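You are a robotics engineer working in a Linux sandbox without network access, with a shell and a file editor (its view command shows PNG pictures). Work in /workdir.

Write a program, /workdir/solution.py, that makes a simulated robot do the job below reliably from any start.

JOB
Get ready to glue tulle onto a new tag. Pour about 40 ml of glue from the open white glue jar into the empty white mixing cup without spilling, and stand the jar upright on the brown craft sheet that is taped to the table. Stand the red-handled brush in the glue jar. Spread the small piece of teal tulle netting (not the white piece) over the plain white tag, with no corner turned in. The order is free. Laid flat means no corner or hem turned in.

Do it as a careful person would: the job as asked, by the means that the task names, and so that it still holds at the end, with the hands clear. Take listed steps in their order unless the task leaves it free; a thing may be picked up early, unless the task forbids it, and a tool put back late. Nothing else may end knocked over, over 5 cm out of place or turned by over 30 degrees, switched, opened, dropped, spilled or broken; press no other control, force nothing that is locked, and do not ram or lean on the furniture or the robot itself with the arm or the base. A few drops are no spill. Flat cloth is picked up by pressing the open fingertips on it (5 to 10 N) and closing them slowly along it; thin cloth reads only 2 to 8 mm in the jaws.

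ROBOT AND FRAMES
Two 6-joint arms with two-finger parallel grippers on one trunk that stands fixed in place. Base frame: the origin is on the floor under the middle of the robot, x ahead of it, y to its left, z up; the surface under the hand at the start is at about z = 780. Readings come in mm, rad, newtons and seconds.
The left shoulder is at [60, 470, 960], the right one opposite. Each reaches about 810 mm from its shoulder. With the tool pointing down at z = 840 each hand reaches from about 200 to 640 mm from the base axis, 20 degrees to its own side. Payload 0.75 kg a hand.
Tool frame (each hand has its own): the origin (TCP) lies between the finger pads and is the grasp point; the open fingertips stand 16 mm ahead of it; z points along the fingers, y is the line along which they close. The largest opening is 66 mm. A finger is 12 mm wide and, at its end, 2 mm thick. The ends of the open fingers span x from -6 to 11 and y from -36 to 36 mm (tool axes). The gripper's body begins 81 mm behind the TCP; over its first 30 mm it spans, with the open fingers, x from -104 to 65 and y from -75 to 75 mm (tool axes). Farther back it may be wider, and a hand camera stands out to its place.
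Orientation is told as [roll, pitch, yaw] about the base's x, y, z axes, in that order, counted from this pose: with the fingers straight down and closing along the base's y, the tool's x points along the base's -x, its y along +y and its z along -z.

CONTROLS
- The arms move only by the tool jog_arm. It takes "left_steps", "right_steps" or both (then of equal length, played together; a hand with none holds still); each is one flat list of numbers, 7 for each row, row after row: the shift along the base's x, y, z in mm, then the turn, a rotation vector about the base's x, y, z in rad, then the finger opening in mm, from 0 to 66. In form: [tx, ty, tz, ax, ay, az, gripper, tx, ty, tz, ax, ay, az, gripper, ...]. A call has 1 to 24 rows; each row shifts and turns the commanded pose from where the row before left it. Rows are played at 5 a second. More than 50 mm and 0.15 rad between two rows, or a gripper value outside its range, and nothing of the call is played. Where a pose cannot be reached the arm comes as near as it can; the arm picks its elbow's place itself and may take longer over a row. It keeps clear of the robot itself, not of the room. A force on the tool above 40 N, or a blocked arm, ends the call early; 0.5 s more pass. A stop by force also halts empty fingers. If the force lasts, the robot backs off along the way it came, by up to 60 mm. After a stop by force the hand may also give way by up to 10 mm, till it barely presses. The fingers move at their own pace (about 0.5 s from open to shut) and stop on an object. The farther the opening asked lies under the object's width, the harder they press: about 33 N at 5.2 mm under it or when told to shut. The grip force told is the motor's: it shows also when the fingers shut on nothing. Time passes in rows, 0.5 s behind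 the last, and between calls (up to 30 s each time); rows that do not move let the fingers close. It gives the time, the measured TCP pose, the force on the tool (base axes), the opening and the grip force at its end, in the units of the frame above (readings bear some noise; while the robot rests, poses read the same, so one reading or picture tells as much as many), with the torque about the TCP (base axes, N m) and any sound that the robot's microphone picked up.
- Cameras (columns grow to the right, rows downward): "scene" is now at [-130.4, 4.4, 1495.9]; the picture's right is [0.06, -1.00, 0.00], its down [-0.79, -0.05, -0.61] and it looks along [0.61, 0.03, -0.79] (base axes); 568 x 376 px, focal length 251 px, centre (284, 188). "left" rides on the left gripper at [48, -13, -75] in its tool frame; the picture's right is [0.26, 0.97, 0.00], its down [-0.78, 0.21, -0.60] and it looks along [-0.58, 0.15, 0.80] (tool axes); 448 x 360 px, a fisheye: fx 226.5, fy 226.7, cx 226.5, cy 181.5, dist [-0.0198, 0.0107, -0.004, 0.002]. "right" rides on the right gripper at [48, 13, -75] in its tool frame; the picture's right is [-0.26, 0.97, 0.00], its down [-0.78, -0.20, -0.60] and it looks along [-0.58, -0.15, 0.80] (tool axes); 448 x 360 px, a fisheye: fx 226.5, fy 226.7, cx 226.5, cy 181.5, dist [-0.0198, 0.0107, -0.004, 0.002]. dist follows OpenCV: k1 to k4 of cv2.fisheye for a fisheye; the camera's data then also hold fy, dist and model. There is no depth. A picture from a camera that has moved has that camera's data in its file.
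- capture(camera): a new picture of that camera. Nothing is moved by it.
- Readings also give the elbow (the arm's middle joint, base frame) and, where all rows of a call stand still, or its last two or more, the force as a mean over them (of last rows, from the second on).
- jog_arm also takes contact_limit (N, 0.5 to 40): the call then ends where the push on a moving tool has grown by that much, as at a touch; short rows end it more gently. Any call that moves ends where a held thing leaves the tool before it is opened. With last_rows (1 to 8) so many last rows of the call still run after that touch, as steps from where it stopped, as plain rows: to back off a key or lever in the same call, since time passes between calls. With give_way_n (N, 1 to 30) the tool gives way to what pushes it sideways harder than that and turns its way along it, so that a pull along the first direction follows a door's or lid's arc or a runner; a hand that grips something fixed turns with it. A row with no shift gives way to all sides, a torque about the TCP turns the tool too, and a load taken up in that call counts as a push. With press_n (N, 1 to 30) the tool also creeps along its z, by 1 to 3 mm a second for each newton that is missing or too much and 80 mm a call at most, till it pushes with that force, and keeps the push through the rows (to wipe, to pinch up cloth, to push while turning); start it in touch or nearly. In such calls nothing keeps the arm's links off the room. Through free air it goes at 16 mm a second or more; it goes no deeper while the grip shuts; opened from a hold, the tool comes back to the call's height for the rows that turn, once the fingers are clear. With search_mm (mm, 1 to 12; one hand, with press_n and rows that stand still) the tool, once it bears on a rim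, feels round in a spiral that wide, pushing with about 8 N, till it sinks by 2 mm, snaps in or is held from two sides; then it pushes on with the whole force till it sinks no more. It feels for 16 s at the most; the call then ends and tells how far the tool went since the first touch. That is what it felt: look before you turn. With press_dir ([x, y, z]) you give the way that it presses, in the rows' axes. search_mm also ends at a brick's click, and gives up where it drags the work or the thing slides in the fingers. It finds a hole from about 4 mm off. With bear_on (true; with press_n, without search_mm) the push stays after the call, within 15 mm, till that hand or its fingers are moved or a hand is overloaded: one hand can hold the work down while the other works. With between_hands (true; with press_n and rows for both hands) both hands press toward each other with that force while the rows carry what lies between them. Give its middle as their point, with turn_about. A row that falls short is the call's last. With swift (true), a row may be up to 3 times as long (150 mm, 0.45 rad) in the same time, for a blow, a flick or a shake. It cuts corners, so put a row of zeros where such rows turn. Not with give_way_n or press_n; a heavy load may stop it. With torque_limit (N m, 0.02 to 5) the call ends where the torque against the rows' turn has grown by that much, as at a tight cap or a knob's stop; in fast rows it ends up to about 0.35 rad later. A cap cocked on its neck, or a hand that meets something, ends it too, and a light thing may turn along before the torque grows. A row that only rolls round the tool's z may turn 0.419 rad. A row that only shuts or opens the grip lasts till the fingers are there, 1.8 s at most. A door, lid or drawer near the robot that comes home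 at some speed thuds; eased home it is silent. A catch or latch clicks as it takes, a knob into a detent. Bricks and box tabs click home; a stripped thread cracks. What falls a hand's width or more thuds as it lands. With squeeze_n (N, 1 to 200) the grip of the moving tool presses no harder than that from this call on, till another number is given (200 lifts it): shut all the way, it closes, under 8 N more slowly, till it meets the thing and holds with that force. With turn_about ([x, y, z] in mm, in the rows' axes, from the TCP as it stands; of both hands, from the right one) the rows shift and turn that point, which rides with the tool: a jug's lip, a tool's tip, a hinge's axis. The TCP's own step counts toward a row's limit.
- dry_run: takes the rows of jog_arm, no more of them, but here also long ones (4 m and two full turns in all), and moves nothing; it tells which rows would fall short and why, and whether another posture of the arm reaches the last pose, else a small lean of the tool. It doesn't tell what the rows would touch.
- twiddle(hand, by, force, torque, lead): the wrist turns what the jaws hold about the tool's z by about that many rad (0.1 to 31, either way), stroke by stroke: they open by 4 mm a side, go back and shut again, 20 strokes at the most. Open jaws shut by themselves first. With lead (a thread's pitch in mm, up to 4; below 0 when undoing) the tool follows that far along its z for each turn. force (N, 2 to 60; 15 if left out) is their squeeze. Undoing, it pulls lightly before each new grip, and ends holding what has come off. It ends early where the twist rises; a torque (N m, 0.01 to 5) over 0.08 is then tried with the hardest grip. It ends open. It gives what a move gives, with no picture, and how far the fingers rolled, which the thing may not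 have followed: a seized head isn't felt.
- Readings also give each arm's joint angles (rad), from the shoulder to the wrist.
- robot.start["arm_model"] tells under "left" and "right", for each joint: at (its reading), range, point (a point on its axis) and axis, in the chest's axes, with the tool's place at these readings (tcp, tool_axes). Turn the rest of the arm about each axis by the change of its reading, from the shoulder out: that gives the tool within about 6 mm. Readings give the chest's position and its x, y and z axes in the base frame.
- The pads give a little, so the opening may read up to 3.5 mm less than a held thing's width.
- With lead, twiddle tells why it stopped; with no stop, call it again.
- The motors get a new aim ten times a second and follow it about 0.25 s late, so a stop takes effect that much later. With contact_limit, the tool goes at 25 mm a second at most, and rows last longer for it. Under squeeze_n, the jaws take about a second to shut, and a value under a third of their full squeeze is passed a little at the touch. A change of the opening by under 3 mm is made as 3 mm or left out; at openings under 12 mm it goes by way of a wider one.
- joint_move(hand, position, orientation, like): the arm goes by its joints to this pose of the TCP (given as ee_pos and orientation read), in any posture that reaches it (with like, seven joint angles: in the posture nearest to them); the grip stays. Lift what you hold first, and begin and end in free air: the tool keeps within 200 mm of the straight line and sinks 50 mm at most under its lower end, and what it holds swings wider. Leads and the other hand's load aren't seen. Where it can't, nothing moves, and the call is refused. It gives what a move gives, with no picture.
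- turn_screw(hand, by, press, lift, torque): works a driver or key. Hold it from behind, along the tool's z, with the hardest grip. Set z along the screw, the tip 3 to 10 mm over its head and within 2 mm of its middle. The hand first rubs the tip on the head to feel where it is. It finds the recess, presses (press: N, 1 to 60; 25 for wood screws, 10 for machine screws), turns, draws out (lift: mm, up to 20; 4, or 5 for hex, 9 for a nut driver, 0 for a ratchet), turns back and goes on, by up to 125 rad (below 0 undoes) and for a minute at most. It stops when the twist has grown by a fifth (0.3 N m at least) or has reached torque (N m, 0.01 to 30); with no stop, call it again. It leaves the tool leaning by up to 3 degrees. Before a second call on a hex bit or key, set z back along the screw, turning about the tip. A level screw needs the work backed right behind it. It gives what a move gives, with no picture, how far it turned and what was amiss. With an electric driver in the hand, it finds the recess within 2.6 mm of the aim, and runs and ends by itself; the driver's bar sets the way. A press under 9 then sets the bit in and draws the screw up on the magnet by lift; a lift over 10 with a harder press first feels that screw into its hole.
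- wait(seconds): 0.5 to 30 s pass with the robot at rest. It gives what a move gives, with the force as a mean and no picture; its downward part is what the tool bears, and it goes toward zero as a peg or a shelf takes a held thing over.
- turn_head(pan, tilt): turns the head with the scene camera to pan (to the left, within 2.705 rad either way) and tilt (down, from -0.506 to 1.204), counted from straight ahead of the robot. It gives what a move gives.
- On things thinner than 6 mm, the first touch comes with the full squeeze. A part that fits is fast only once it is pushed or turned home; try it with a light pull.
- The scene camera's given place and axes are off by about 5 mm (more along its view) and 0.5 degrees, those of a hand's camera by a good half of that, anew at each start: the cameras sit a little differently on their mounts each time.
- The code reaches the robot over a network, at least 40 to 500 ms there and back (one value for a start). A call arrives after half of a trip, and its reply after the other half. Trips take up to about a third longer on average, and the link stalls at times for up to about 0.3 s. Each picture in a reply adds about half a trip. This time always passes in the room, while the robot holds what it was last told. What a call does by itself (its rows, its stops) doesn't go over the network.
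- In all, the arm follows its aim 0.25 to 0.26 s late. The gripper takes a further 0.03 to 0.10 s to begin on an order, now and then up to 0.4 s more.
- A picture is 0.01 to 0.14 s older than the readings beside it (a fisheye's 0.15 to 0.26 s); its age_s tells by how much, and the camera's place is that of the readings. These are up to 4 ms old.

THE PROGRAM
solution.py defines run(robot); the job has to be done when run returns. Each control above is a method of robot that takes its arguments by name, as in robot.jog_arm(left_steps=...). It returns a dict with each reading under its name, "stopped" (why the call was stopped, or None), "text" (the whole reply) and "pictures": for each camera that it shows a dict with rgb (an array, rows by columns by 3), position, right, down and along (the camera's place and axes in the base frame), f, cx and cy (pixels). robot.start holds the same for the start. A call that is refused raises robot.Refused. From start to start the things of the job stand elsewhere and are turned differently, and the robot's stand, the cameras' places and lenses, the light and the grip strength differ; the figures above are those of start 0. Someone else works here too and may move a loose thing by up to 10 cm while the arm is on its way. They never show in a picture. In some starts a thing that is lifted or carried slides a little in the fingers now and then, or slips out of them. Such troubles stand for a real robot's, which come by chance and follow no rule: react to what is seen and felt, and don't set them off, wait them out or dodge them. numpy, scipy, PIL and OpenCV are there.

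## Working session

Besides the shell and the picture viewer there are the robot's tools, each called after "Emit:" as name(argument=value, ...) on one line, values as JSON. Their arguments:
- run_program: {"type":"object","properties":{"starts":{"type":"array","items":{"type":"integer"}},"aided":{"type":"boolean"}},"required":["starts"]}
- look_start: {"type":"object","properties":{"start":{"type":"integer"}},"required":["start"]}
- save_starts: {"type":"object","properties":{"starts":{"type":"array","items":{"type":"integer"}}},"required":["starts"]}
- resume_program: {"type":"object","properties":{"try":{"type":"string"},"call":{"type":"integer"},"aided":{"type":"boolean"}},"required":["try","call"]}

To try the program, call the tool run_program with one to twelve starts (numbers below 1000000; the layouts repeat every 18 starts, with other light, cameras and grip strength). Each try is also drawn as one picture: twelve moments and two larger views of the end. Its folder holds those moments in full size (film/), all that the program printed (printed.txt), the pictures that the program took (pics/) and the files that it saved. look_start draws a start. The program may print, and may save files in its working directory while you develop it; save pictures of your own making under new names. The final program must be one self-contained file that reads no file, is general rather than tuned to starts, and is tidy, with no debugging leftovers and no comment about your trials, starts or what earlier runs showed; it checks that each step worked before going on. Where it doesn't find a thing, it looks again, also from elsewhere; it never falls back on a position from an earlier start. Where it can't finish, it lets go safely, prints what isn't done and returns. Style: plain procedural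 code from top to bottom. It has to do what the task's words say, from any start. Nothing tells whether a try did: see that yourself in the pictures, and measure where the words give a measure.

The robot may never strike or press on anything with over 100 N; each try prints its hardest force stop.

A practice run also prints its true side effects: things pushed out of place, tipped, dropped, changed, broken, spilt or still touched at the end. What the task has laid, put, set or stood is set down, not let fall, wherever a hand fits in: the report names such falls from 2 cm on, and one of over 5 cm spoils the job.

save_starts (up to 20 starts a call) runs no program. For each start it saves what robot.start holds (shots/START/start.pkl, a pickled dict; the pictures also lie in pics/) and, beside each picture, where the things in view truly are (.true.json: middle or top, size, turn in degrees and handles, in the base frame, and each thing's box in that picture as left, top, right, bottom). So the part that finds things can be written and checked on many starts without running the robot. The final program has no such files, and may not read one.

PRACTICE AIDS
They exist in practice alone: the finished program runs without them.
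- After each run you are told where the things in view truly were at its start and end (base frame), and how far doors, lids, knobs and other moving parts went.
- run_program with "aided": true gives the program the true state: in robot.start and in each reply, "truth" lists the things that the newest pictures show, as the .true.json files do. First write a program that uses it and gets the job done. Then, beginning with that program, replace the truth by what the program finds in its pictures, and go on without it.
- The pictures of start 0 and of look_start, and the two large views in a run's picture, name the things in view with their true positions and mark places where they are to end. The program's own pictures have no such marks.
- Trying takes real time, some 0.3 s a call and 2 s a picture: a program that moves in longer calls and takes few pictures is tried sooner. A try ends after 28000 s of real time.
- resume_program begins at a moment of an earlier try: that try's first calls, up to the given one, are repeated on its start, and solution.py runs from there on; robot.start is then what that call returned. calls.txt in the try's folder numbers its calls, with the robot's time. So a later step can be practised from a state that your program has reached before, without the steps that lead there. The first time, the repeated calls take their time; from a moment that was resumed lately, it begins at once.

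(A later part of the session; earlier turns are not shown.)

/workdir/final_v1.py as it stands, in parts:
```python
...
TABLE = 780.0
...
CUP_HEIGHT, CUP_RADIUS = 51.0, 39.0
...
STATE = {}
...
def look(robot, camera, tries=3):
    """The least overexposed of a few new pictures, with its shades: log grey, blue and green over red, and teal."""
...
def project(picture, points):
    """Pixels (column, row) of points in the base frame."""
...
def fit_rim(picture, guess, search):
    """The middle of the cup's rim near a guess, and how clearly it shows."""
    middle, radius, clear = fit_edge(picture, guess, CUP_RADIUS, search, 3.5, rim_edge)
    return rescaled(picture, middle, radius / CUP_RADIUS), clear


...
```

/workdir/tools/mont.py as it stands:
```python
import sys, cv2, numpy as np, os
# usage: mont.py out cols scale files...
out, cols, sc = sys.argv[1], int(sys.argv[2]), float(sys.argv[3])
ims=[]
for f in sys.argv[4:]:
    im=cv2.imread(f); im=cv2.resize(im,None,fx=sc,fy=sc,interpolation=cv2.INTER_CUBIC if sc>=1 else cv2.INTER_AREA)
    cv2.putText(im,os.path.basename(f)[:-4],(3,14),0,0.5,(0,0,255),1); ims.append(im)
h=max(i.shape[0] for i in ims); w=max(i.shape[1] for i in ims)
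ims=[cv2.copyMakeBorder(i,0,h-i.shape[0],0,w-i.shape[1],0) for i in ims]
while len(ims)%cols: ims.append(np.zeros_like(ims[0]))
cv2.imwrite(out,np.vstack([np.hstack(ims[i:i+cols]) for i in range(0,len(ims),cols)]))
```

Emit:
run_program(starts=[117,118,120,121,122,124,133,134,137,140,141,143])

```text
start 117: the program ran to its end; ended at 359 s after 188 calls; force stops 0; side effects: none; picture: runs/031_start117/film.png
truly, at the start (base frame, mm): glue jar middle [499.0, 396.0, 822.0], turned -91.0 degrees; mixing cup middle [348.0, 353.0, 805.0], turned -27.0 degrees; craft sheet top [740.0, 70.0, 780.0], turned -90.0 degrees; glue brush middle [338.0, -55.0, 785.0], turned -90.0 degrees; tulle piece middle [490.0, -51.0, 783.0], its own corners [[450.0, -20.0, 780.0], [461.0, -92.0, 781.0], [530.0, -84.0, 781.0], [518.0, -9.0, 782.0]], 99% lying open; white chipboard tag top [455.0, 140.0, 781.0], turned -141.0 degrees; heat tool switch middle [652.0, -490.0, 834.0], slid to 0.0 (shut 0.0, open 10.0); heat tool middle [647.0, -479.0, 805.0], turned -65.0 degrees; white chipboard tag middle [455.0, 140.0, 781.0], turned -141.0 degrees; sponge middle [765.0, -480.0, 796.0]
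truly, at the end (base frame, mm): glue jar middle [641.0, 166.0, 823.0], turned -85.0 degrees; mixing cup middle [348.0, 353.0, 805.0], turned -27.0 degrees; craft sheet top [740.0, 70.0, 780.0], turned -90.0 degrees; glue brush middle [644.0, 148.0, 865.0], turned 25.0 degrees; tulle piece middle [459.0, 137.0, 784.0], its own corners [[410.0, 154.0, 784.0], [443.0, 90.0, 782.0], [507.0, 119.0, 783.0], [471.0, 187.0, 785.0]], 100% lying open; white chipboard tag top [455.0, 140.0, 781.0], turned -141.0 degrees; heat tool middle [647.0, -479.0, 805.0], turned -65.0 degrees
truly, parts that move: heat tool switch slides from 0 (shut) to 10 (open) mm: 0 at the start, 0 to 0 on the way, 0 at the end
The cup holds about 40 ml of glue.

start 118: the program ran to its end; ended at 288 s after 147 calls; force stops 0; side effects: none; picture: runs/031_start118/film.png
truly, at the start (base frame, mm): glue jar middle [419.0, 249.0, 822.0], turned 84.0 degrees; mixing cup middle [309.0, 356.0, 805.0], turned -153.0 degrees; craft sheet top [690.0, 70.0, 780.0], turned -90.0 degrees; glue brush middle [288.0, -55.0, 785.0], turned -90.0 degrees; tulle piece middle [440.0, -51.0, 783.0], its own corners [[400.0, -20.0, 780.0], [411.0, -92.0, 781.0], [480.0, -84.0, 781.0], [468.0, -9.0, 782.0]], 99% lying open; white chipboard tag top [433.0, 109.0, 781.0], turned 47.0 degrees; white chipboard tag middle [433.0, 109.0, 781.0], turned 47.0 degrees
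truly, at the end (base frame, mm): glue jar middle [584.0, 180.0, 823.0], turned 67.0 degrees; mixing cup middle [309.0, 356.0, 805.0], turned -153.0 degrees; craft sheet top [690.0, 70.0, 780.0], turned -90.0 degrees; glue brush middle [589.0, 162.0, 866.0], turned 26.0 degrees; tulle piece middle [437.0, 108.0, 785.0], its own corners [[420.0, 157.0, 785.0], [390.0, 90.0, 782.0], [453.0, 59.0, 783.0], [478.0, 130.0, 796.0]], 98% lying open; white chipboard tag top [433.0, 109.0, 781.0], turned 47.0 degrees; heat tool middle [597.0, -479.0, 805.0], turned -65.0 degrees; grey chipboard tag middle [600.0, 630.0, 781.0], turned -88.0 degrees; brown chipboard tag middle [600.0, 430.0, 781.0], turned -87.0 degrees
The cup holds about 39 ml of glue.

start 120: the program ran to its end; ended at 278 s after 151 calls; force stops 0; side effects: none; picture: runs/031_start120/film.png
truly, at the start (base frame, mm): glue jar middle [388.0, 258.0, 822.0], turned 92.0 degrees; mixing cup middle [357.0, 429.0, 805.0], turned 167.0 degrees; craft sheet top [690.0, -30.0, 780.0], turned -90.0 degrees; glue brush middle [288.0, -155.0, 785.0], turned -90.0 degrees; tulle piece middle [440.0, -151.0, 783.0], its own corners [[400.0, -120.0, 780.0], [411.0, -192.0, 781.0], [480.0, -184.0, 781.0], [468.0, -109.0, 782.0]], 99% lying open; white chipboard tag top [353.0, 127.0, 781.0], turned -144.0 degrees; white chipboard tag middle [353.0, 127.0, 781.0], turned -144.0 degrees
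truly, at the end (base frame, mm): glue jar middle [591.0, 71.0, 823.0], turned 60.0 degrees; mixing cup middle [357.0, 429.0, 805.0], turned 167.0 degrees; craft sheet top [690.0, -30.0, 780.0], turned -90.0 degrees; glue brush middle [590.0, 52.0, 865.0], turned 11.0 degrees; tulle piece middle [353.0, 123.0, 784.0], its own corners [[308.0, 144.0, 783.0], [332.0, 78.0, 782.0], [399.0, 98.0, 783.0], [372.0, 170.0, 786.0]], 99% lying open; white chipboard tag top [353.0, 127.0, 781.0], turned -144.0 degrees; heat tool middle [597.0, -579.0, 805.0], turned -65.0 degrees; grey chipboard tag middle [600.0, 530.0, 781.0], turned -88.0 degrees
truly, parts that move: embosser lever turns from -28 (shut) to 0 (open) degrees: -28 at the start, -28 to -28 on the way, -28 at the end
The cup holds about 42 ml of glue.

start 121: the program ran to its end; ended at 261 s after 170 calls; force stops 0; side effects: none; picture: runs/031_start121/film.png
truly, at the start (base frame, mm): glue jar middle [421.0, 244.0, 822.0], turned -7.0 degrees; mixing cup middle [284.0, 288.0, 805.0], turned 35.0 degrees; craft sheet top [690.0, 70.0, 780.0], turned -90.0 degrees; glue brush middle [288.0, -55.0, 785.0], turned -90.0 degrees; tulle piece middle [440.0, -51.0, 783.0], its own corners [[400.0, -20.0, 780.0], [411.0, -92.0, 781.0], [480.0, -84.0, 781.0], [468.0, -9.0, 782.0]], 99% lying open; white chipboard tag top [343.0, 151.0, 781.0], turned 95.0 degrees; white chipboard tag middle [343.0, 151.0, 781.0], turned 95.0 degrees
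truly, at the end (base frame, mm): glue jar middle [581.0, 156.0, 823.0], turned 18.0 degrees; mixing cup middle [284.0, 288.0, 805.0], turned 35.0 degrees; craft sheet top [690.0, 70.0, 780.0], turned -90.0 degrees; glue brush middle [589.0, 140.0, 865.0], turned 24.0 degrees; tulle piece middle [340.0, 145.0, 785.0], its own corners [[295.0, 169.0, 786.0], [319.0, 100.0, 781.0], [386.0, 122.0, 783.0], [355.0, 192.0, 794.0]], 98% lying open; white chipboard tag top [343.0, 151.0, 781.0], turned 95.0 degrees; heat tool middle [597.0, -479.0, 805.0], turned -65.0 degrees; grey chipboard tag middle [600.0, 630.0, 781.0], turned -88.0 degrees; brown chipboard tag middle [600.0, 430.0, 781.0], turned -87.0 degrees
The cup holds about 42 ml of glue.

start 122: the program ran to its end; ended at 298 s after 164 calls; force stops 0; side effects: none; picture: runs/031_start122/film.png
truly, at the start (base frame, mm): glue jar middle [463.0, 307.0, 822.0], turned -150.0 degrees; mixing cup middle [425.0, 441.0, 805.0], turned 167.0 degrees; craft sheet top [690.0, 70.0, 780.0], turned -90.0 degrees; glue brush middle [288.0, -55.0, 785.0], turned -90.0 degrees; tulle piece middle [440.0, -51.0, 783.0], its own corners [[400.0, -20.0, 780.0], [411.0, -92.0, 781.0], [480.0, -84.0, 781.0], [468.0, -9.0, 782.0]], 99% lying open; white chipboard tag top [330.0, 206.0, 781.0], turned 110.0 degrees; white chipboard tag middle [330.0, 206.0, 781.0], turned 110.0 degrees
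truly, at the end (base frame, mm): glue jar middle [589.0, 169.0, 823.0], turned -179.0 degrees; mixing cup middle [425.0, 441.0, 805.0], turned 167.0 degrees; craft sheet top [690.0, 70.0, 780.0], turned -90.0 degrees; glue brush middle [594.0, 151.0, 865.0], turned 19.0 degrees; tulle piece middle [331.0, 200.0, 784.0], its own corners [[284.0, 220.0, 783.0], [312.0, 154.0, 781.0], [378.0, 178.0, 783.0], [347.0, 249.0, 786.0]], 99% lying open; white chipboard tag top [330.0, 206.0, 781.0], turned 110.0 degrees; heat tool middle [597.0, -479.0, 805.0], turned -65.0 degrees; grey chipboard tag middle [600.0, 630.0, 781.0], turned -88.0 degrees; brown chipboard tag middle [600.0, 430.0, 781.0], turned -87.0 degrees
The cup holds about 42 ml of glue.

start 124: the program ran to its end; ended at 264 s after 149 calls; force stops 0; side effects: none; picture: runs/031_start124/film.png
truly, at the start (base frame, mm): glue jar middle [463.0, 259.0, 822.0], turned 131.0 degrees; mixing cup middle [352.0, 231.0, 805.0], turned -17.0 degrees; craft sheet top [690.0, 120.0, 780.0], turned -90.0 degrees; glue brush middle [288.0, -5.0, 785.0], turned -90.0 degrees; tulle piece middle [440.0, -1.0, 783.0], its own corners [[400.0, 30.0, 780.0], [411.0, -42.0, 781.0], [480.0, -34.0, 781.0], [468.0, 41.0, 782.0]], 99% lying open; white chipboard tag top [342.0, 116.0, 781.0], turned -80.0 degrees; white chipboard tag middle [342.0, 116.0, 781.0], turned -80.0 degrees; tulle piece middle [638.0, 341.0, 783.0], its own corners [[575.0, 386.0, 781.0], [578.0, 288.0, 781.0], [700.0, 288.0, 781.0], [697.0, 395.0, 782.0]], 92% lying open; brown chipboard tag middle [600.0, 480.0, 781.0], turned -87.0 degrees
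truly, at the end (base frame, mm): glue jar middle [614.0, 236.0, 823.0], turned 149.0 degrees; mixing cup middle [352.0, 231.0, 805.0], turned -17.0 degrees; craft sheet top [690.0, 120.0, 780.0], turned -90.0 degrees; glue brush middle [616.0, 217.0, 865.0], turned 30.0 degrees; tulle piece middle [343.0, 113.0, 784.0], its own corners [[296.0, 131.0, 783.0], [325.0, 67.0, 781.0], [390.0, 91.0, 783.0], [358.0, 161.0, 787.0]], 99% lying open; white chipboard tag top [342.0, 116.0, 781.0], turned -80.0 degrees; heat tool middle [597.0, -429.0, 805.0], turned -65.0 degrees; brown chipboard tag middle [600.0, 480.0, 781.0], turned -87.0 degrees; grey chipboard tag middle [600.0, 680.0, 781.0], turned -88.0 degrees
truly, parts that move: heat tool switch slides from 0 (shut) to 10 (open) mm: 0 at the start, 0 to 0 on the way, 0 at the end
The cup holds about 37 ml of glue.

start 133: the program ran to its end; ended at 281 s after 151 calls; force stops 0; side effects: none; picture: runs/031_start133/film.png
truly, at the start (base frame, mm): glue jar middle [437.0, 342.0, 822.0], turned 111.0 degrees; mixing cup middle [314.0, 261.0, 805.0], turned -131.0 degrees; craft sheet top [690.0, 70.0, 780.0], turned -90.0 degrees; glue brush middle [288.0, -55.0, 785.0], turned -90.0 degrees; tulle piece middle [440.0, -51.0, 783.0], its own corners [[400.0, -20.0, 780.0], [411.0, -92.0, 781.0], [480.0, -84.0, 781.0], [468.0, -9.0, 782.0]], 99% lying open; white chipboard tag top [464.0, 196.0, 782.0], turned -22.0 degrees; heat tool switch middle [602.0, -490.0, 834.0], slid to 0.0 (shut 0.0, open 10.0); heat tool middle [597.0, -479.0, 805.0], turned -65.0 degrees; white chipboard tag middle [464.0, 196.0, 781.0], turned -22.0 degrees; sponge middle [715.0, -480.0, 796.0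]; brown chipboard tag middle [600.0, 430.0, 781.0], turned -87.0 degrees; tulle piece middle [638.0, 291.0, 783.0], its own corners [[575.0, 336.0, 781.0], [578.0, 239.0, 781.0], [700.0, 238.0, 781.0], [697.0, 345.0, 782.0]], 92% lying open; paper towel middle [639.0, -199.0, 782.0], its own corners [[611.0, -116.0, 782.0], [561.0, -238.0, 781.0], [668.0, -282.0, 780.0], [718.0, -160.0, 781.0]], 100% lying open
truly, at the end (base frame, mm): glue jar middle [595.0, 175.0, 823.0], turned 127.0 degrees; mixing cup middle [314.0, 261.0, 805.0], turned -131.0 degrees; craft sheet top [690.0, 70.0, 780.0], turned -90.0 degrees; glue brush middle [605.0, 159.0, 865.0], turned 25.0 degrees; tulle piece middle [469.0, 189.0, 785.0], its own corners [[433.0, 222.0, 784.0], [434.0, 152.0, 783.0], [504.0, 151.0, 782.0], [502.0, 227.0, 788.0]], 97% lying open; white chipboard tag top [464.0, 196.0, 782.0], turned -22.0 degrees; heat tool middle [597.0, -479.0, 805.0], turned -65.0 degrees; grey chipboard tag middle [600.0, 630.0, 781.0], turned -88.0 degrees; brown chipboard tag middle [600.0, 430.0, 781.0], turned -87.0 degrees
truly, parts that move: heat tool switch slides from 0 (shut) to 10 (open) mm: 0 at the start, 0 to 0 on the way, 0 at the end
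The cup holds about 37 ml of glue.

start 134: the program ran to its end; ended at 313 s after 161 calls; force stops 0; side effects: none; picture: runs/031_start134/film.png
truly, at the start (base frame, mm): glue jar middle [487.0, 345.0, 822.0], turned 70.0 degrees; mixing cup middle [320.0, 322.0, 805.0], turned -117.0 degrees; craft sheet top [740.0, 120.0, 780.0], turned -90.0 degrees; glue brush middle [338.0, -5.0, 785.0], turned -90.0 degrees; tulle piece middle [490.0, -1.0, 783.0], its own corners [[450.0, 30.0, 780.0], [461.0, -42.0, 781.0], [530.0, -34.0, 781.0], [518.0, 41.0, 782.0]], 99% lying open; white chipboard tag top [419.0, 120.0, 781.0], turned -44.0 degrees; white chipboard tag middle [419.0, 120.0, 781.0], turned -44.0 degrees
truly, at the end (base frame, mm): glue jar middle [641.0, 219.0, 823.0], turned 82.0 degrees; mixing cup middle [315.0, 315.0, 805.0], turned -116.0 degrees; craft sheet top [740.0, 120.0, 780.0], turned -90.0 degrees; glue brush middle [644.0, 200.0, 866.0], turned 22.0 degrees; tulle piece middle [413.0, 118.0, 785.0], its own corners [[365.0, 134.0, 790.0], [401.0, 70.0, 782.0], [462.0, 103.0, 783.0], [420.0, 167.0, 790.0]], 96% lying open; white chipboard tag top [419.0, 120.0, 781.0], turned -44.0 degrees; heat tool middle [647.0, -429.0, 805.0], turned -65.0 degrees
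truly, parts that move: heat tool switch slides from 0 (shut) to 10 (open) mm: 0 at the start, 0 to 0 on the way, 0 at the end
The cup holds about 37 ml of glue.

start 137: the program ran to its end; ended at 294 s after 147 calls; force stops 0; side effects: none; picture: runs/031_start137/film.png
truly, at the start (base frame, mm): glue jar middle [423.0, 470.0, 822.0], turned 128.0 degrees; mixing cup middle [271.0, 485.0, 805.0], turned -111.0 degrees; craft sheet top [690.0, -30.0, 780.0], turned -90.0 degrees; glue brush middle [288.0, -155.0, 785.0], turned -90.0 degrees; tulle piece middle [440.0, -151.0, 783.0], its own corners [[400.0, -120.0, 780.0], [411.0, -192.0, 781.0], [480.0, -184.0, 781.0], [468.0, -109.0, 782.0]], 99% lying open; white chipboard tag top [352.0, 313.0, 781.0], turned 139.0 degrees; white chipboard tag middle [352.0, 313.0, 781.0], turned 139.0 degrees
truly, at the end (base frame, mm): glue jar middle [577.0, 72.0, 823.0], turned 67.0 degrees; mixing cup middle [271.0, 485.0, 805.0], turned -111.0 degrees; craft sheet top [690.0, -30.0, 780.0], turned -90.0 degrees; glue brush middle [579.0, 53.0, 866.0], turned -11.0 degrees; tulle piece middle [352.0, 307.0, 784.0], its own corners [[338.0, 356.0, 783.0], [305.0, 291.0, 782.0], [366.0, 257.0, 782.0], [400.0, 326.0, 785.0]], 99% lying open; white chipboard tag top [352.0, 313.0, 781.0], turned 139.0 degrees; white chipboard tag middle [352.0, 313.0, 781.0], turned 139.0 degrees; heat tool middle [597.0, -579.0, 805.0], turned -65.0 degrees; grey chipboard tag middle [600.0, 530.0, 781.0], turned -88.0 degrees
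truly, parts that move: embosser lever turns from -28 (shut) to 0 (open) degrees: -28 at the start, -28 to -28 on the way, -28 at the end
The cup holds about 42 ml of glue.

start 140: the program ran to its end; ended at 394 s after 209 calls; force stops 0; side effects: none; picture: runs/031_start140/film.png
truly, at the start (base frame, mm): glue jar middle [463.0, 307.0, 822.0], turned -150.0 degrees; mixing cup middle [425.0, 441.0, 805.0], turned 167.0 degrees; craft sheet top [690.0, 70.0, 780.0], turned -90.0 degrees; glue brush middle [288.0, -55.0, 785.0], turned -90.0 degrees; tulle piece middle [440.0, -51.0, 783.0], its own corners [[400.0, -20.0, 780.0], [411.0, -92.0, 781.0], [480.0, -84.0, 781.0], [468.0, -9.0, 782.0]], 99% lying open; white chipboard tag top [330.0, 206.0, 781.0], turned 110.0 degrees; white chipboard tag middle [330.0, 206.0, 781.0], turned 110.0 degrees; brown chipboard tag middle [600.0, 430.0, 781.0], turned -87.0 degrees
truly, at the end (base frame, mm): glue jar middle [584.0, 165.0, 823.0], turned -175.0 degrees; mixing cup middle [425.0, 441.0, 805.0], turned 167.0 degrees; craft sheet top [690.0, 70.0, 780.0], turned -90.0 degrees; glue brush middle [591.0, 148.0, 865.0], turned 33.0 degrees; tulle piece middle [329.0, 203.0, 784.0], its own corners [[284.0, 226.0, 782.0], [308.0, 158.0, 782.0], [375.0, 178.0, 783.0], [348.0, 250.0, 784.0]], 98% lying open; white chipboard tag top [330.0, 206.0, 781.0], turned 110.0 degrees; heat tool middle [597.0, -479.0, 805.0], turned -65.0 degrees; grey chipboard tag middle [600.0, 630.0, 781.0], turned -88.0 degrees; brown chipboard tag middle [600.0, 430.0, 781.0], turned -87.0 degrees
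truly, parts that move: heat tool switch slides from 0 (shut) to 10 (open) mm: 0 at the start, 0 to 0 on the way, 0 at the end
The cup holds about 44 ml of glue.

start 141: the program ran to its end; ended at 266 s after 140 calls; force stops 0; side effects: none; picture: runs/031_start141/film.png
truly, at the start (base frame, mm): glue jar middle [443.0, 182.0, 822.0], turned -88.0 degrees; mixing cup middle [287.0, 153.0, 805.0], turned 162.0 degrees; craft sheet top [690.0, 70.0, 780.0], turned -90.0 degrees; glue brush middle [288.0, -55.0, 785.0], turned -90.0 degrees; tulle piece middle [440.0, -51.0, 783.0], its own corners [[400.0, -20.0, 780.0], [411.0, -92.0, 781.0], [480.0, -84.0, 781.0], [468.0, -9.0, 782.0]], 99% lying open; white chipboard tag top [450.0, 74.0, 782.0], turned 106.0 degrees; white chipboard tag middle [450.0, 74.0, 781.0], turned 106.0 degrees; tulle piece middle [638.0, 291.0, 783.0], its own corners [[575.0, 336.0, 781.0], [578.0, 239.0, 781.0], [700.0, 238.0, 781.0], [697.0, 345.0, 782.0]], 92% lying open; brown chipboard tag middle [600.0, 430.0, 781.0], turned -87.0 degrees; decorated tag middle [685.0, 49.0, 792.0], turned -87.0 degrees
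truly, at the end (base frame, mm): glue jar middle [597.0, 174.0, 823.0], turned -60.0 degrees; mixing cup middle [287.0, 153.0, 805.0], turned 162.0 degrees; craft sheet top [690.0, 70.0, 780.0], turned -90.0 degrees; glue brush middle [606.0, 158.0, 865.0], turned 22.0 degrees; tulle piece middle [448.0, 66.0, 784.0], its own corners [[401.0, 86.0, 782.0], [430.0, 20.0, 781.0], [495.0, 45.0, 783.0], [464.0, 115.0, 787.0]], 99% lying open; white chipboard tag top [450.0, 74.0, 782.0], turned 106.0 degrees; heat tool middle [597.0, -479.0, 805.0], turned -65.0 degrees; grey chipboard tag middle [600.0, 630.0, 781.0], turned -88.0 degrees; brown chipboard tag middle [600.0, 430.0, 781.0], turned -87.0 degrees
truly, parts that move: heat tool switch slides from 0 (shut) to 10 (open) mm: 0 at the start, 0 to 0 on the way, 0 at the end
The cup holds about 38 ml of glue.

start 143: the program ran to its end; ended at 254 s after 145 calls; force stops 0; side effects: none; picture: runs/031_start143/film.png
truly, at the start (base frame, mm): glue jar middle [511.0, 201.0, 822.0], turned -153.0 degrees; mixing cup middle [330.0, 199.0, 805.0], turned 33.0 degrees; craft sheet top [740.0, 70.0, 780.0], turned -90.0 degrees; glue brush middle [338.0, -55.0, 785.0], turned -90.0 degrees; tulle piece middle [490.0, -51.0, 783.0], its own corners [[450.0, -20.0, 780.0], [461.0, -92.0, 781.0], [530.0, -84.0, 781.0], [518.0, -9.0, 782.0]], 99% lying open; white chipboard tag top [488.0, 69.0, 781.0], turned -179.0 degrees; white chipboard tag middle [488.0, 69.0, 781.0], turned -179.0 degrees; tulle piece middle [688.0, 291.0, 783.0], its own corners [[625.0, 336.0, 781.0], [628.0, 239.0, 781.0], [750.0, 238.0, 781.0], [747.0, 345.0, 782.0]], 92% lying open
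truly, at the end (base frame, mm): glue jar middle [652.0, 198.0, 823.0], turned -132.0 degrees; mixing cup middle [330.0, 199.0, 805.0], turned 33.0 degrees; craft sheet top [740.0, 70.0, 780.0], turned -90.0 degrees; glue brush middle [663.0, 182.0, 865.0], turned 27.0 degrees; tulle piece middle [487.0, 70.0, 786.0], its own corners [[447.0, 100.0, 786.0], [458.0, 29.0, 782.0], [527.0, 38.0, 782.0], [511.0, 113.0, 795.0]], 96% lying open; white chipboard tag top [488.0, 69.0, 781.0], turned -179.0 degrees; heat tool middle [647.0, -479.0, 805.0], turned -65.0 degrees
truly, parts that move: heat tool switch slides from 0 (shut) to 10 (open) mm: 0 at the start, 0 to 0 on the way, 0 at the end
The cup holds about 42 ml of glue.
```

```bash
cd /workdir && cp solution.py final_v1.py; ls runs/031_start134/pics/*.png | sed 's/.*\///; s/.png//' | tr '\n' ' '; echo; ls runs/031_start134/film; awk '{printf "%s:%s:%s ", $1,$2,substr($4,1,1)}' runs/031_start134/calls.txt; echo; echo; ls runs/031_start140/pics/*.png | sed 's/.*\///; s/.png//' | tr '\n' ' '
```

```text
000_left 000_right 000_scene 004_left 006_left 009_left 012_left 014_left 017_left 020_left 022_left 025_left 029_left 033_left 043_left 050_left 066_left 073_scene 075_left 078_left 080_left 083_left 085_left 090_left 093_left 094_left 099_left 102_left 104_left 108_left 109_left 110_left 114_left 115_left 116_left 120_left 121_left 122_left 126_left 127_left 128_left 132_left 133_left 134_left 138_left 139_left 140_left 144_left 145_left 146_left 151_left 157_left 161_left 163_left 165_left 179_right 182_right 191_right 
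00_0s.png
01_16s.png
02_39s.png
03_65s.png
04_86s.png
05_105s.png
06_127s.png
07_153s.png
08_180s.png
09_224s.png
10_270s.png
11_313s.png
1:5.4:j 2:8.0:j 3:8.2:c 4:10.4:j 5:10.6:c 6:13.5:j 7:13.7:c 8:16.0:j 9:16.2:c 10:19.1:j 11:19.3:c 12:21.3:j 13:21.5:c 14:30.7:j 15:30.9:c 16:34.0:j 17:34.1:c 18:38.9:j 19:39.1:c 20:41.2:j 21:42.1:j 22:43.0:j 23:43.2:c 24:45.8:j 25:48.5:j 26:48.8:c 27:50.6:j 28:51.8:j 29:52.7:j 30:53.6:j 31:54.5:j 32:56.4:j 33:59.1:j 34:59.3:c 35:61.1:j 36:62.2:j 37:63.1:j 38:65.2:j 39:67.9:j 40:68.1:c 41:71.9:j 42:73.6:j 43:76.3:j 44:79.0:j 45:80.3:j 46:82.0:j 47:82.9:j 48:84.0:j 49:85.9:j 50:88.4:j 51:93.1:j 52:93.3:c 53:94.8:j 54:97.1:j 55:102.6:j 56:103.5:j 57:105.0:t 58:105.1:c 59:110.2:j 60:110.4:c 61:112.1:j 62:112.3:c 63:115.9:j 64:116.1:c 65:118.9:j 66:119.1:c 67:125.0:j 68:125.2:c 69:127.1:j 70:128.0:j 71:128.9:j 72:129.1:c 73:130.9:j 74:131.8:j 75:132.0:c 76:132.3:c 77:134.7:j 78:139.6:j 79:140.9:j 80:141.1:c 81:143.8:j 82:144.0:c 83:146.8:j 84:146.9:c 85:150.7:j 86:153.4:j 87:153.6:c 88:154.0:c 89:154.4:c 90:158.6:j 91:161.7:j 92:161.9:c 93:162.3:c 94:162.8:c 95:167.3:j 96:170.8:j 97:171.0:c 98:171.5:c 99:171.9:c 100:176.7:j 101:180.4:j 102:180.6:c 103:181.1:c 104:181.5:c 105:186.7:j 106:190.8:j 107:191.0:c 108:191.4:c 109:191.8:c 110:197.2:j 111:201.5:j 112:201.7:c 113:202.1:c 114:202.5:c 115:207.9:j 116:212.2:j 117:212.4:c 118:212.8:c 119:213.2:c 120:216.8:j 121:222.3:j 122:224.4:j 123:224.6:c 124:226.5:j 125:229.2:j 126:230.6:j 127:232.3:j 128:234.6:j 129:234.8:c 130:240.5:j 131:244.4:j 132:244.6:c 133:249.7:j 134:249.9:c 135:251.3:j 136:251.5:c 137:252.6:j 138:253.5:j 139:256.2:j 140:258.9:j 141:262.8:j 142:264.9:j 143:270.5:j 144:274.0:j 145:276.9:j 146:278.0:j 147:283.5:j 148:283.7:c 149:286.2:j 150:286.4:c 151:290.4:j 152:291.4:j 153:293.1:j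 154:295.4:j 155:297.5:j 156:300.2:j 157:301.9:j 158:302.1:c 159:307.8:j 160:309.1:j 161:313.2:j 

000_left 000_right 000_scene 004_left 005_left 008_left 010_left 013_left 015_left 018_left 021_left 022_left 024_left 029_right 030_right 032_right 046_left 047_left 049_left 052_left 055_left 059_left 068_left 076_left 077_left 078_left 085_left 086_left 087_left 089_left 090_left 093_left 096_left 097_left 098_left 102_left 117_left 118_left 124_scene 126_left 127_left 128_left 131_left 133_left 134_left 136_left 139_left 141_left 142_left 147_left 149_left 150_left 152_left 153_left 157_left 158_left 159_left 160_left 161_left 164_left 165_left 166_left 167_left 168_left 169_left 173_left 174_left 175_left 179_left 180_left 181_left 182_left 185_left 186_left 187_left 188_left 193_left 200_left 201_left 202_left 204_left 206_left 210_left 232_right 234_right 243_right 
```

View /workdir/runs/031_start134/film.png

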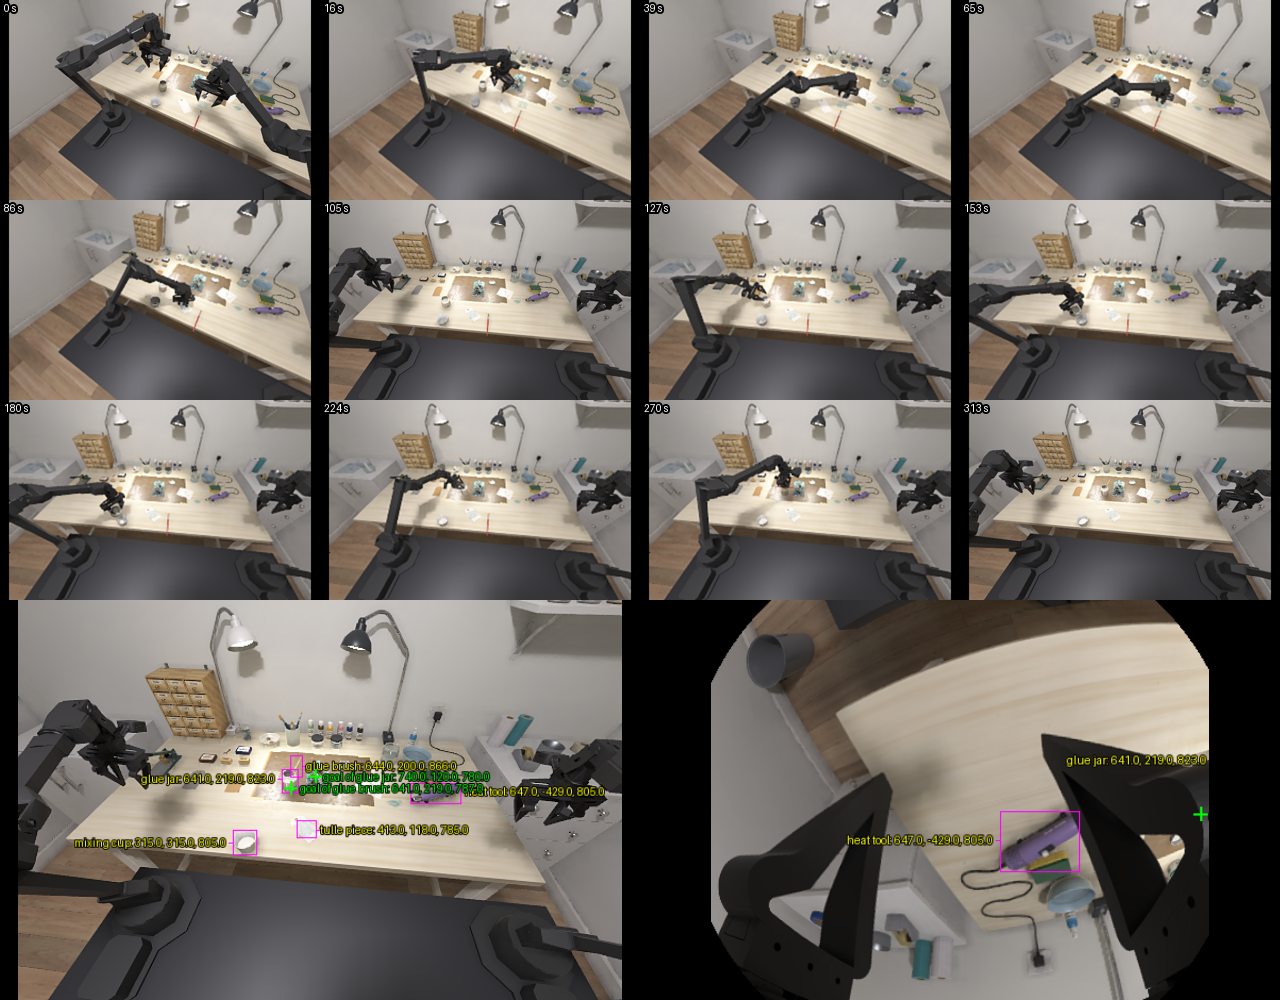

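```bash
cd /workdir && cat > tools/cupcourse.py <<'E'
import sys, json, glob, numpy as np, cv2
from PIL import Image
exec(open('/workdir/final_v1.py').read())
run_dir, cx, cy = sys.argv[1], float(sys.argv[2]), float(sys.argv[3])
STATE.update(mount={}, seen={})
class R:
    def __init__(s, p): s.p = p
    def capture(s, camera): return dict(pictures={camera: s.p})
for f in sorted(glob.glob(run_dir + '/pics/*_left.png')):
    d = json.load(open(f[:-4] + '.json')); d['rgb'] = np.array(Image.open(f).convert('RGB'))
    if 'position' not in d: print(d.keys()); break
    pic = look(R(d), 'left', 1)
    g = np.array([cx, cy, TABLE + CUP_HEIGHT])
    px = project(pic, g)
    if not (30 < px[0] < 420 and 20 < px[1] < 340): continue
    rim, clear = fit_rim(pic, g, 20)
    if clear > 0.3: print(f[-12:-4], np.round(rim, 1), round(float(clear), 2), 'cam', np.round(pic['position']))
E
python3 tools/cupcourse.py runs/031_start134 318 319; cd runs/031_start134/pics && python3 /workdir/tools/mont.py /workdir/view/a.png 4 0.8 094_left.png 099_left.png 102_left.png 104_left.png 108_left.png 114_left.png 120_left.png 126_left.png 132_left.png 138_left.png 144_left.png 151_left.png
```

```text
000_left [312.8 323.  840.5] 0.44 cam [ 244.  286. 1224.]
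004_left [323.3 321.5 839.8] 0.72 cam [ 292.  408. 1102.]
012_left [309.1 316.4 839.9] 0.78 cam [ 288.  176. 1100.]
080_left [318.2 320.8 834.5] 0.76 cam [ 272.  341. 1056.]
085_left [328.2 316.9 849.7] 0.5 cam [ 494.  364. 1022.]
090_left [325.1 313.9 843.7] 0.48 cam [498. 362. 982.]
093_left [331.6 316.5 845.9] 0.5 cam [499. 362. 953.]
094_left [331.8 316.6 845.9] 0.51 cam [499. 362. 953.]
099_left [325.2 323.8 838.5] 0.83 cam [387. 423. 990.]
102_left [322.5 321.1 835.4] 0.81 cam [ 361.  358. 1001.]
104_left [320.  323.  833.1] 0.73 cam [319. 289. 992.]
108_left [320.  323.2 832.5] 0.72 cam [316. 290. 987.]
109_left [320.  323.  832.2] 0.72 cam [316. 290. 987.]
110_left [320.  323.1 832.4] 0.72 cam [316. 290. 987.]
114_left [319.5 322.2 831.8] 0.71 cam [318. 289. 987.]
115_left [319.5 322.2 831.7] 0.71 cam [318. 289. 987.]
116_left [319.6 322.2 832.2] 0.71 cam [318. 289. 987.]
120_left [319.2 321.7 832.7] 0.72 cam [318. 288. 987.]
121_left [319.3 321.8 832.9] 0.73 cam [318. 288. 987.]
122_left [319.2 321.7 832.8] 0.73 cam [318. 288. 987.]
126_left [317.9 320.  832.8] 0.72 cam [316. 287. 987.]
127_left [317.8 320.  832.7] 0.73 cam [316. 287. 987.]
128_left [317.9 320.  832.9] 0.73 cam [317. 287. 987.]
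132_left [317.5 319.5 832.4] 0.73 cam [318. 286. 988.]
133_left [317.5 319.5 832.4] 0.73 cam [318. 286. 988.]
134_left [317.7 319.6 832.4] 0.73 cam [318. 286. 988.]
138_left [317.6 319.7 832.4] 0.75 cam [316. 289. 988.]
139_left [317.6 319.7 832.4] 0.75 cam [316. 289. 988.]
140_left [317.6 319.7 832.5] 0.75 cam [316. 289. 988.]
144_left [315.6 316.4 831.8] 0.78 cam [316. 289. 988.]
145_left [315.6 316.3 832. ] 0.78 cam [316. 289. 988.]
146_left [315.6 316.3 832. ] 0.78 cam [317. 289. 988.]
```

View /workdir/view/a.png

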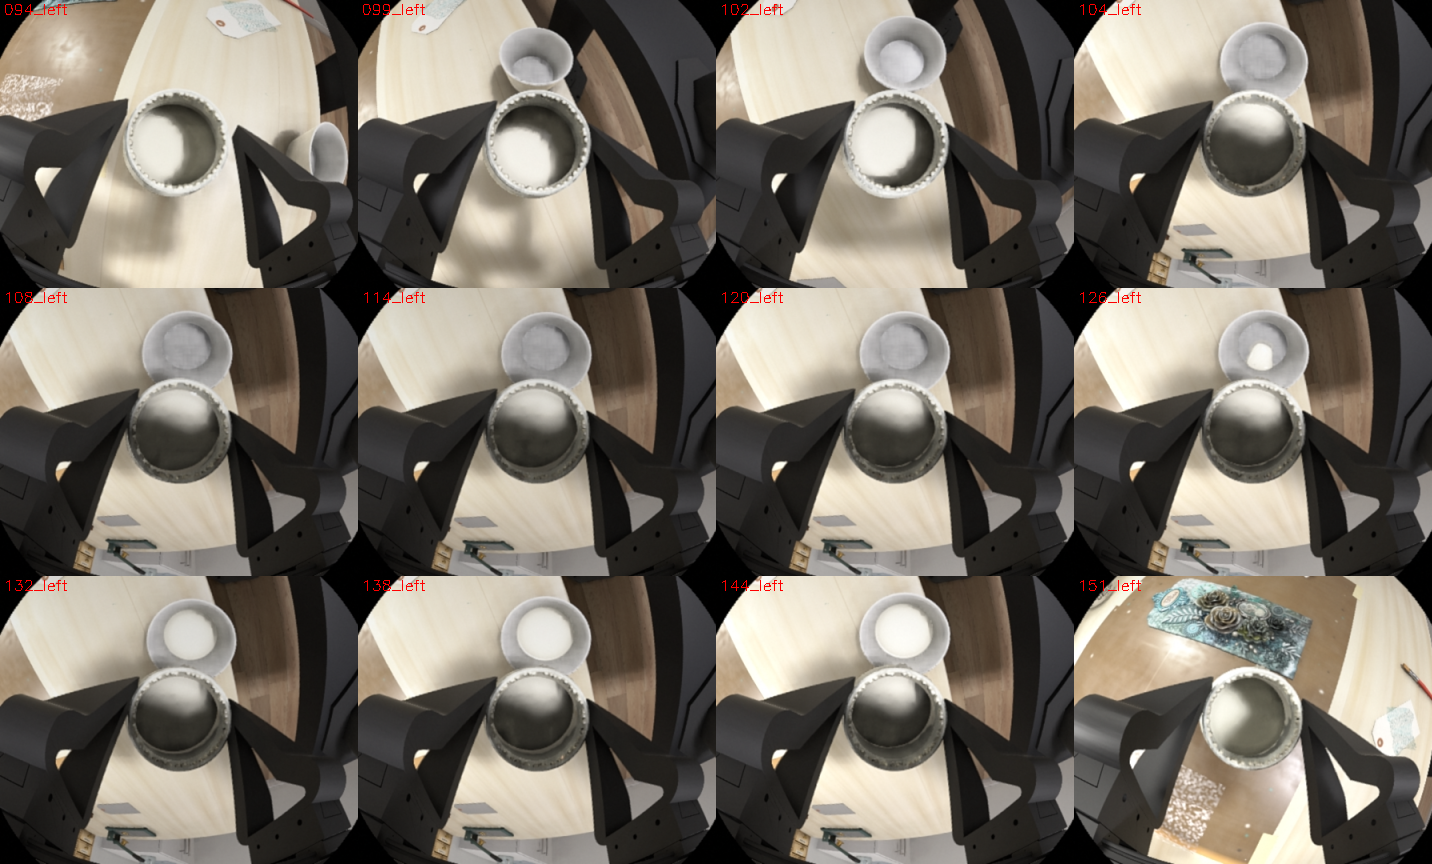

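```bash
cd /workdir && for d in runs/02[5-8]_* runs/030_*; do [ -f $d/dev.txt ] && echo "$(basename $d | sed 's/_start/s/') $(grep 'jar shut' $d/dev.txt | awk '{printf "w%s f%s ", $4,$5}') | $(grep PORTION $d/dev.txt | awk '{printf "%d>%s ", $3,$NF}')"; done
```

```text
025s36 w54.5 f[31.7]  | 51>47 56>47 61>47 65>47 
025s37 w53.1 f[33.1]  | 51>44 57>44 63>43 69>44 70>43 
025s38 w54.4 f[20.0]  | 51>46 54>46 60>46 66>46 68>45 
025s39 w54.9 f[31.1]  | 51>46 57>46 63>46 66>46 66>47 
025s40 w53.3 f[32.7]  | 51>44 57>43 63>40 67>38 73>35 76>35 77>35 
025s41 w53.4 f[30.3]  | 51>45 57>45 62>45 66>44 68>45 
025s42 w53.6 f[25.9]  | 51>44 57>45 62>44 68>44 70>44 
025s47 w54.2 f[32.1] w53.9 f[33.3]  | 51>45 57>45 63>44 68>45 69>44 
025s48 w53.9 f[23.1]  | 51>42 57>42 63>39 68>39 73>38 74>38 
025s53 w53.7 f[32.4]  | 51>46 57>46 63>46 67>46 67>46 
026s54 w55.6 f[27.6]  | 51>47 56>47 61>47 65>47 
026s57 w53.4 f[32.7]  | 51>46 57>46 63>46 66>46 67>46 
026s58 w53.6 f[33.2]  | 51>46 57>45 60>45 65>45 66>45 67>45 
026s61 w54.0 f[25.9]  | 51>46 57>45 62>45 67>45 68>45 
026s62 w53.6 f[26.9]  | 51>45 57>45 63>44 67>44 69>44 
026s63 w54.0 f[23.6]  | 51>47 57>47 63>47 66>47 
026s64 w55.0 f[32.2]  | 51>45 57>45 63>45 68>45 70>44 
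026s65 w53.8 f[32.5]  | 51>45 57>44 63>44 68>44 69>44 
026s66 w54.6 f[26.4]  | 51>47 57>47 63>46 67>46 
026s67 w54.0 f[21.3]  | 51>45 53>44 59>44 65>43 70>43 71>43 
026s68 w53.8 f[30.1]  | 51>45 57>45 61>44 65>44 68>44 69>44 
026s69 w53.6 f[32.9]  | 51>46 57>46 63>46 66>46 
027s70 w54.0 f[32.8]  | 51>46 57>46 63>46 65>46 
027s71 w53.7 f[32.8]  | 51>46 57>46 63>47 66>47 67>46 
027s72 w54.2 f[22.9] w55.5 f[22.2] w54.3 f[21.7]  | 51>40 57>40 63>40 69>39 71>36 
027s73 w54.0 f[32.3]  | 51>45 57>45 63>44 67>44 68>44 
027s74 w54.5 f[19.2]  | 51>45 57>45 63>45 67>44 68>45 
027s75 w53.9 f[28.4]  | 51>46 57>46 63>46 67>45 67>46 
027s77 w53.8 f[30.0] w53.8 f[29.7]  | 51>47 57>47 63>43 67>43 70>43 
027s78 w55.4 f[27.7]  | 51>47 57>46 63>46 67>46 
027s81 w54.1 f[30.3]  | 51>45 57>45 63>45 67>45 68>45 
027s83 w53.7 f[33.1]  | 51>46 57>46 63>45 66>45 
027s84 w52.9 f[26.1]  | 51>44 57>43 63>43 69>43 70>43 
027s87 w54.0 f[33.4]  | 51>46 57>46 63>46 67>44 67>44 
028s100 w53.5 f[32.8] w54.2 f[32.7] w53.2 f[33.0]  | 51>46 57>46 63>46 67>46 
028s103 w52.9 f[33.7] w53.6 f[33.0]  | 51>45 57>45 63>45 66>46 
028s104 w54.0 f[30.4] w53.8 f[30.2] w54.3 f[29.9]  | 51>46 57>46 63>47 65>42 
028s91 w55.9 f[23.3] w53.6 f[25.9] w53.8 f[25.7]  | 51>44 57>44 63>44 68>44 
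028s94 w54.5 f[24.1] w54.8 f[24.0] w54.2 f[23.1]  | 51>48 57>48 63>48 63>46 
028s97 w54.4 f[20.8] w53.3 f[20.9] w53.3 f[20.8]  | 51>45 57>45 63>44 66>44 
028s98 w54.7 f[30.5] w53.8 f[31.6] w54.1 f[31.8]  | 51>45 57>45 63>45 66>46 
028s99 w53.9 f[32.8] w53.6 f[32.8] w53.6 f[32.3] w53.3 f[32.7] w53.8 f[33.2]  | 51>44 57>44 63>44 68>46 
030s126 w52.8 f[32.7]  | 51>48 57>47 63>48 65>48 
030s127 w56.8 f[32.0]  | 51>41 57>41 63>41 69>41 72>41 72>41 
030s128 w54.2 f[32.7]  | 51>48 56>48 62>48 65>48 
030s129 w52.4 f[25.0]  | 51>45 57>45 63>40 69>40 71>40 
030s130 w54.2 f[32.8]  | 51>47 57>47 63>47 65>47 
030s131 w52.8 f[29.4]  | 51>43 57>43 63>42 69>42 71>42 
030s132 w55.0 f[27.5]  | 51>46 57>45 63>45 67>45 68>45 
030s135 w52.5 f[32.2]  | 51>45 57>44 63>43 68>42 71>42 
030s136 w53.3 f[32.6]  | 51>45 57>45 63>41 68>40 72>41 73>38 
030s138 w52.5 f[26.0]  | 51>45 57>45 63>45 68>45 69>44 
030s139 w53.5 f[32.3]  | 51>46 57>46 63>46 67>45 68>45 
030s142 w55.6 f[23.3]  | 51>46 57>46 63>46 66>44 
```

```bash
cd /workdir && cat tools/moved.py; cd runs/031_start140/pics && python3 /workdir/tools/mont.py /workdir/view/a.png 4 0.7 052_left.png 059_left.png 068_left.png 076_left.png 086_left.png 089_left.png 093_left.png 102_left.png 117_left.png 202_left.png 206_left.png 210_left.png; awk '{printf "%s:%s:%s ", $1,$2,substr($4,1,1)}' ../calls.txt | cut -c500-1500
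```

```text
import pickle,sys,glob,numpy as np
for d in sorted(sum([glob.glob(f'/workdir/runs/{r}_start*') for r in sys.argv[1:]],[])):
    try: L=pickle.load(open(d+'/log.pkl','rb'))
    except Exception as e: print(d,'nolog'); continue
    last={}; out=[]
    for i,e in enumerate(L):
        for t in e.get('truth') or []:
            if 'centre' not in t: continue
            if t['name']=='tulle piece' and max(np.ptp(np.array(t['own_corners'])[:, :2], axis=0)) > 112 and t['centre'][0] > 560: continue
            if t['name'] not in ('glue jar','mixing cup','white chipboard tag','tulle piece','glue brush'): continue
            c=np.array(t['centre'],float)
            if t['name'] in last and last[t['name']] is not None and np.linalg.norm((c-last[t['name']])[:2])>12:
                out.append(f"{t['name']} #{i} {e['tag'][:30]} {np.round(c-last[t['name']])}"); last[t['name']]=None
            elif t['name'] not in last or last[t['name']] is not None: last[t['name']]=c
    print(d[-13:],' | '.join(out))
:98.7:j 53:99.0:c 54:100.9:j 55:102.1:j 56:103.1:j 57:105.4:j 58:108.2:j 59:108.5:c 60:108.9:c 61:109.4:c 62:118.1:j 63:119.9:j 64:122.3:j 65:126.1:j 66:126.4:c 67:126.8:c 68:127.2:c 69:130.8:j 70:131.1:c 71:131.5:c 72:136.7:j 73:137.0:c 74:139.2:j 75:140.2:j 76:140.5:c 77:140.9:c 78:141.3:c 79:144.1:j 80:146.9:j 81:147.2:c 82:155.8:j 83:157.6:j 84:160.4:j 85:163.3:j 86:166.2:j 87:168.4:j 88:169.9:j 89:171.1:j 90:173.3:j 91:175.9:j 92:180.1:j 93:180.4:c 94:180.9:c 95:182.5:j 96:184.9:j 97:189.7:j 98:191.2:t 99:191.4:c 100:197.0:j 101:197.3:c 102:197.8:c 103:198.2:c 104:202.0:j 105:202.3:c 106:205.1:j 107:205.4:c 108:205.8:c 109:211.8:j 110:212.1:c 111:214.6:j 112:214.8:c 113:216.7:j 114:217.0:c 115:217.4:c 116:219.9:j 117:224.8:j 118:226.2:j 119:226.4:c 120:229.3:j 121:229.6:c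 122:230.0:c 123:232.9:j 124:233.2:c 125:233.6:c 126:237.5:j 127:240.3:j 128:240.6:c 129:241.0:c 130:241.6:c 131:242.1:c 132:242.7:c 133:246.9:j 134:250.2:j 135:250.4:c 136:250.9:c 137:251.5:c 138:251.9:c 139:252.4
```

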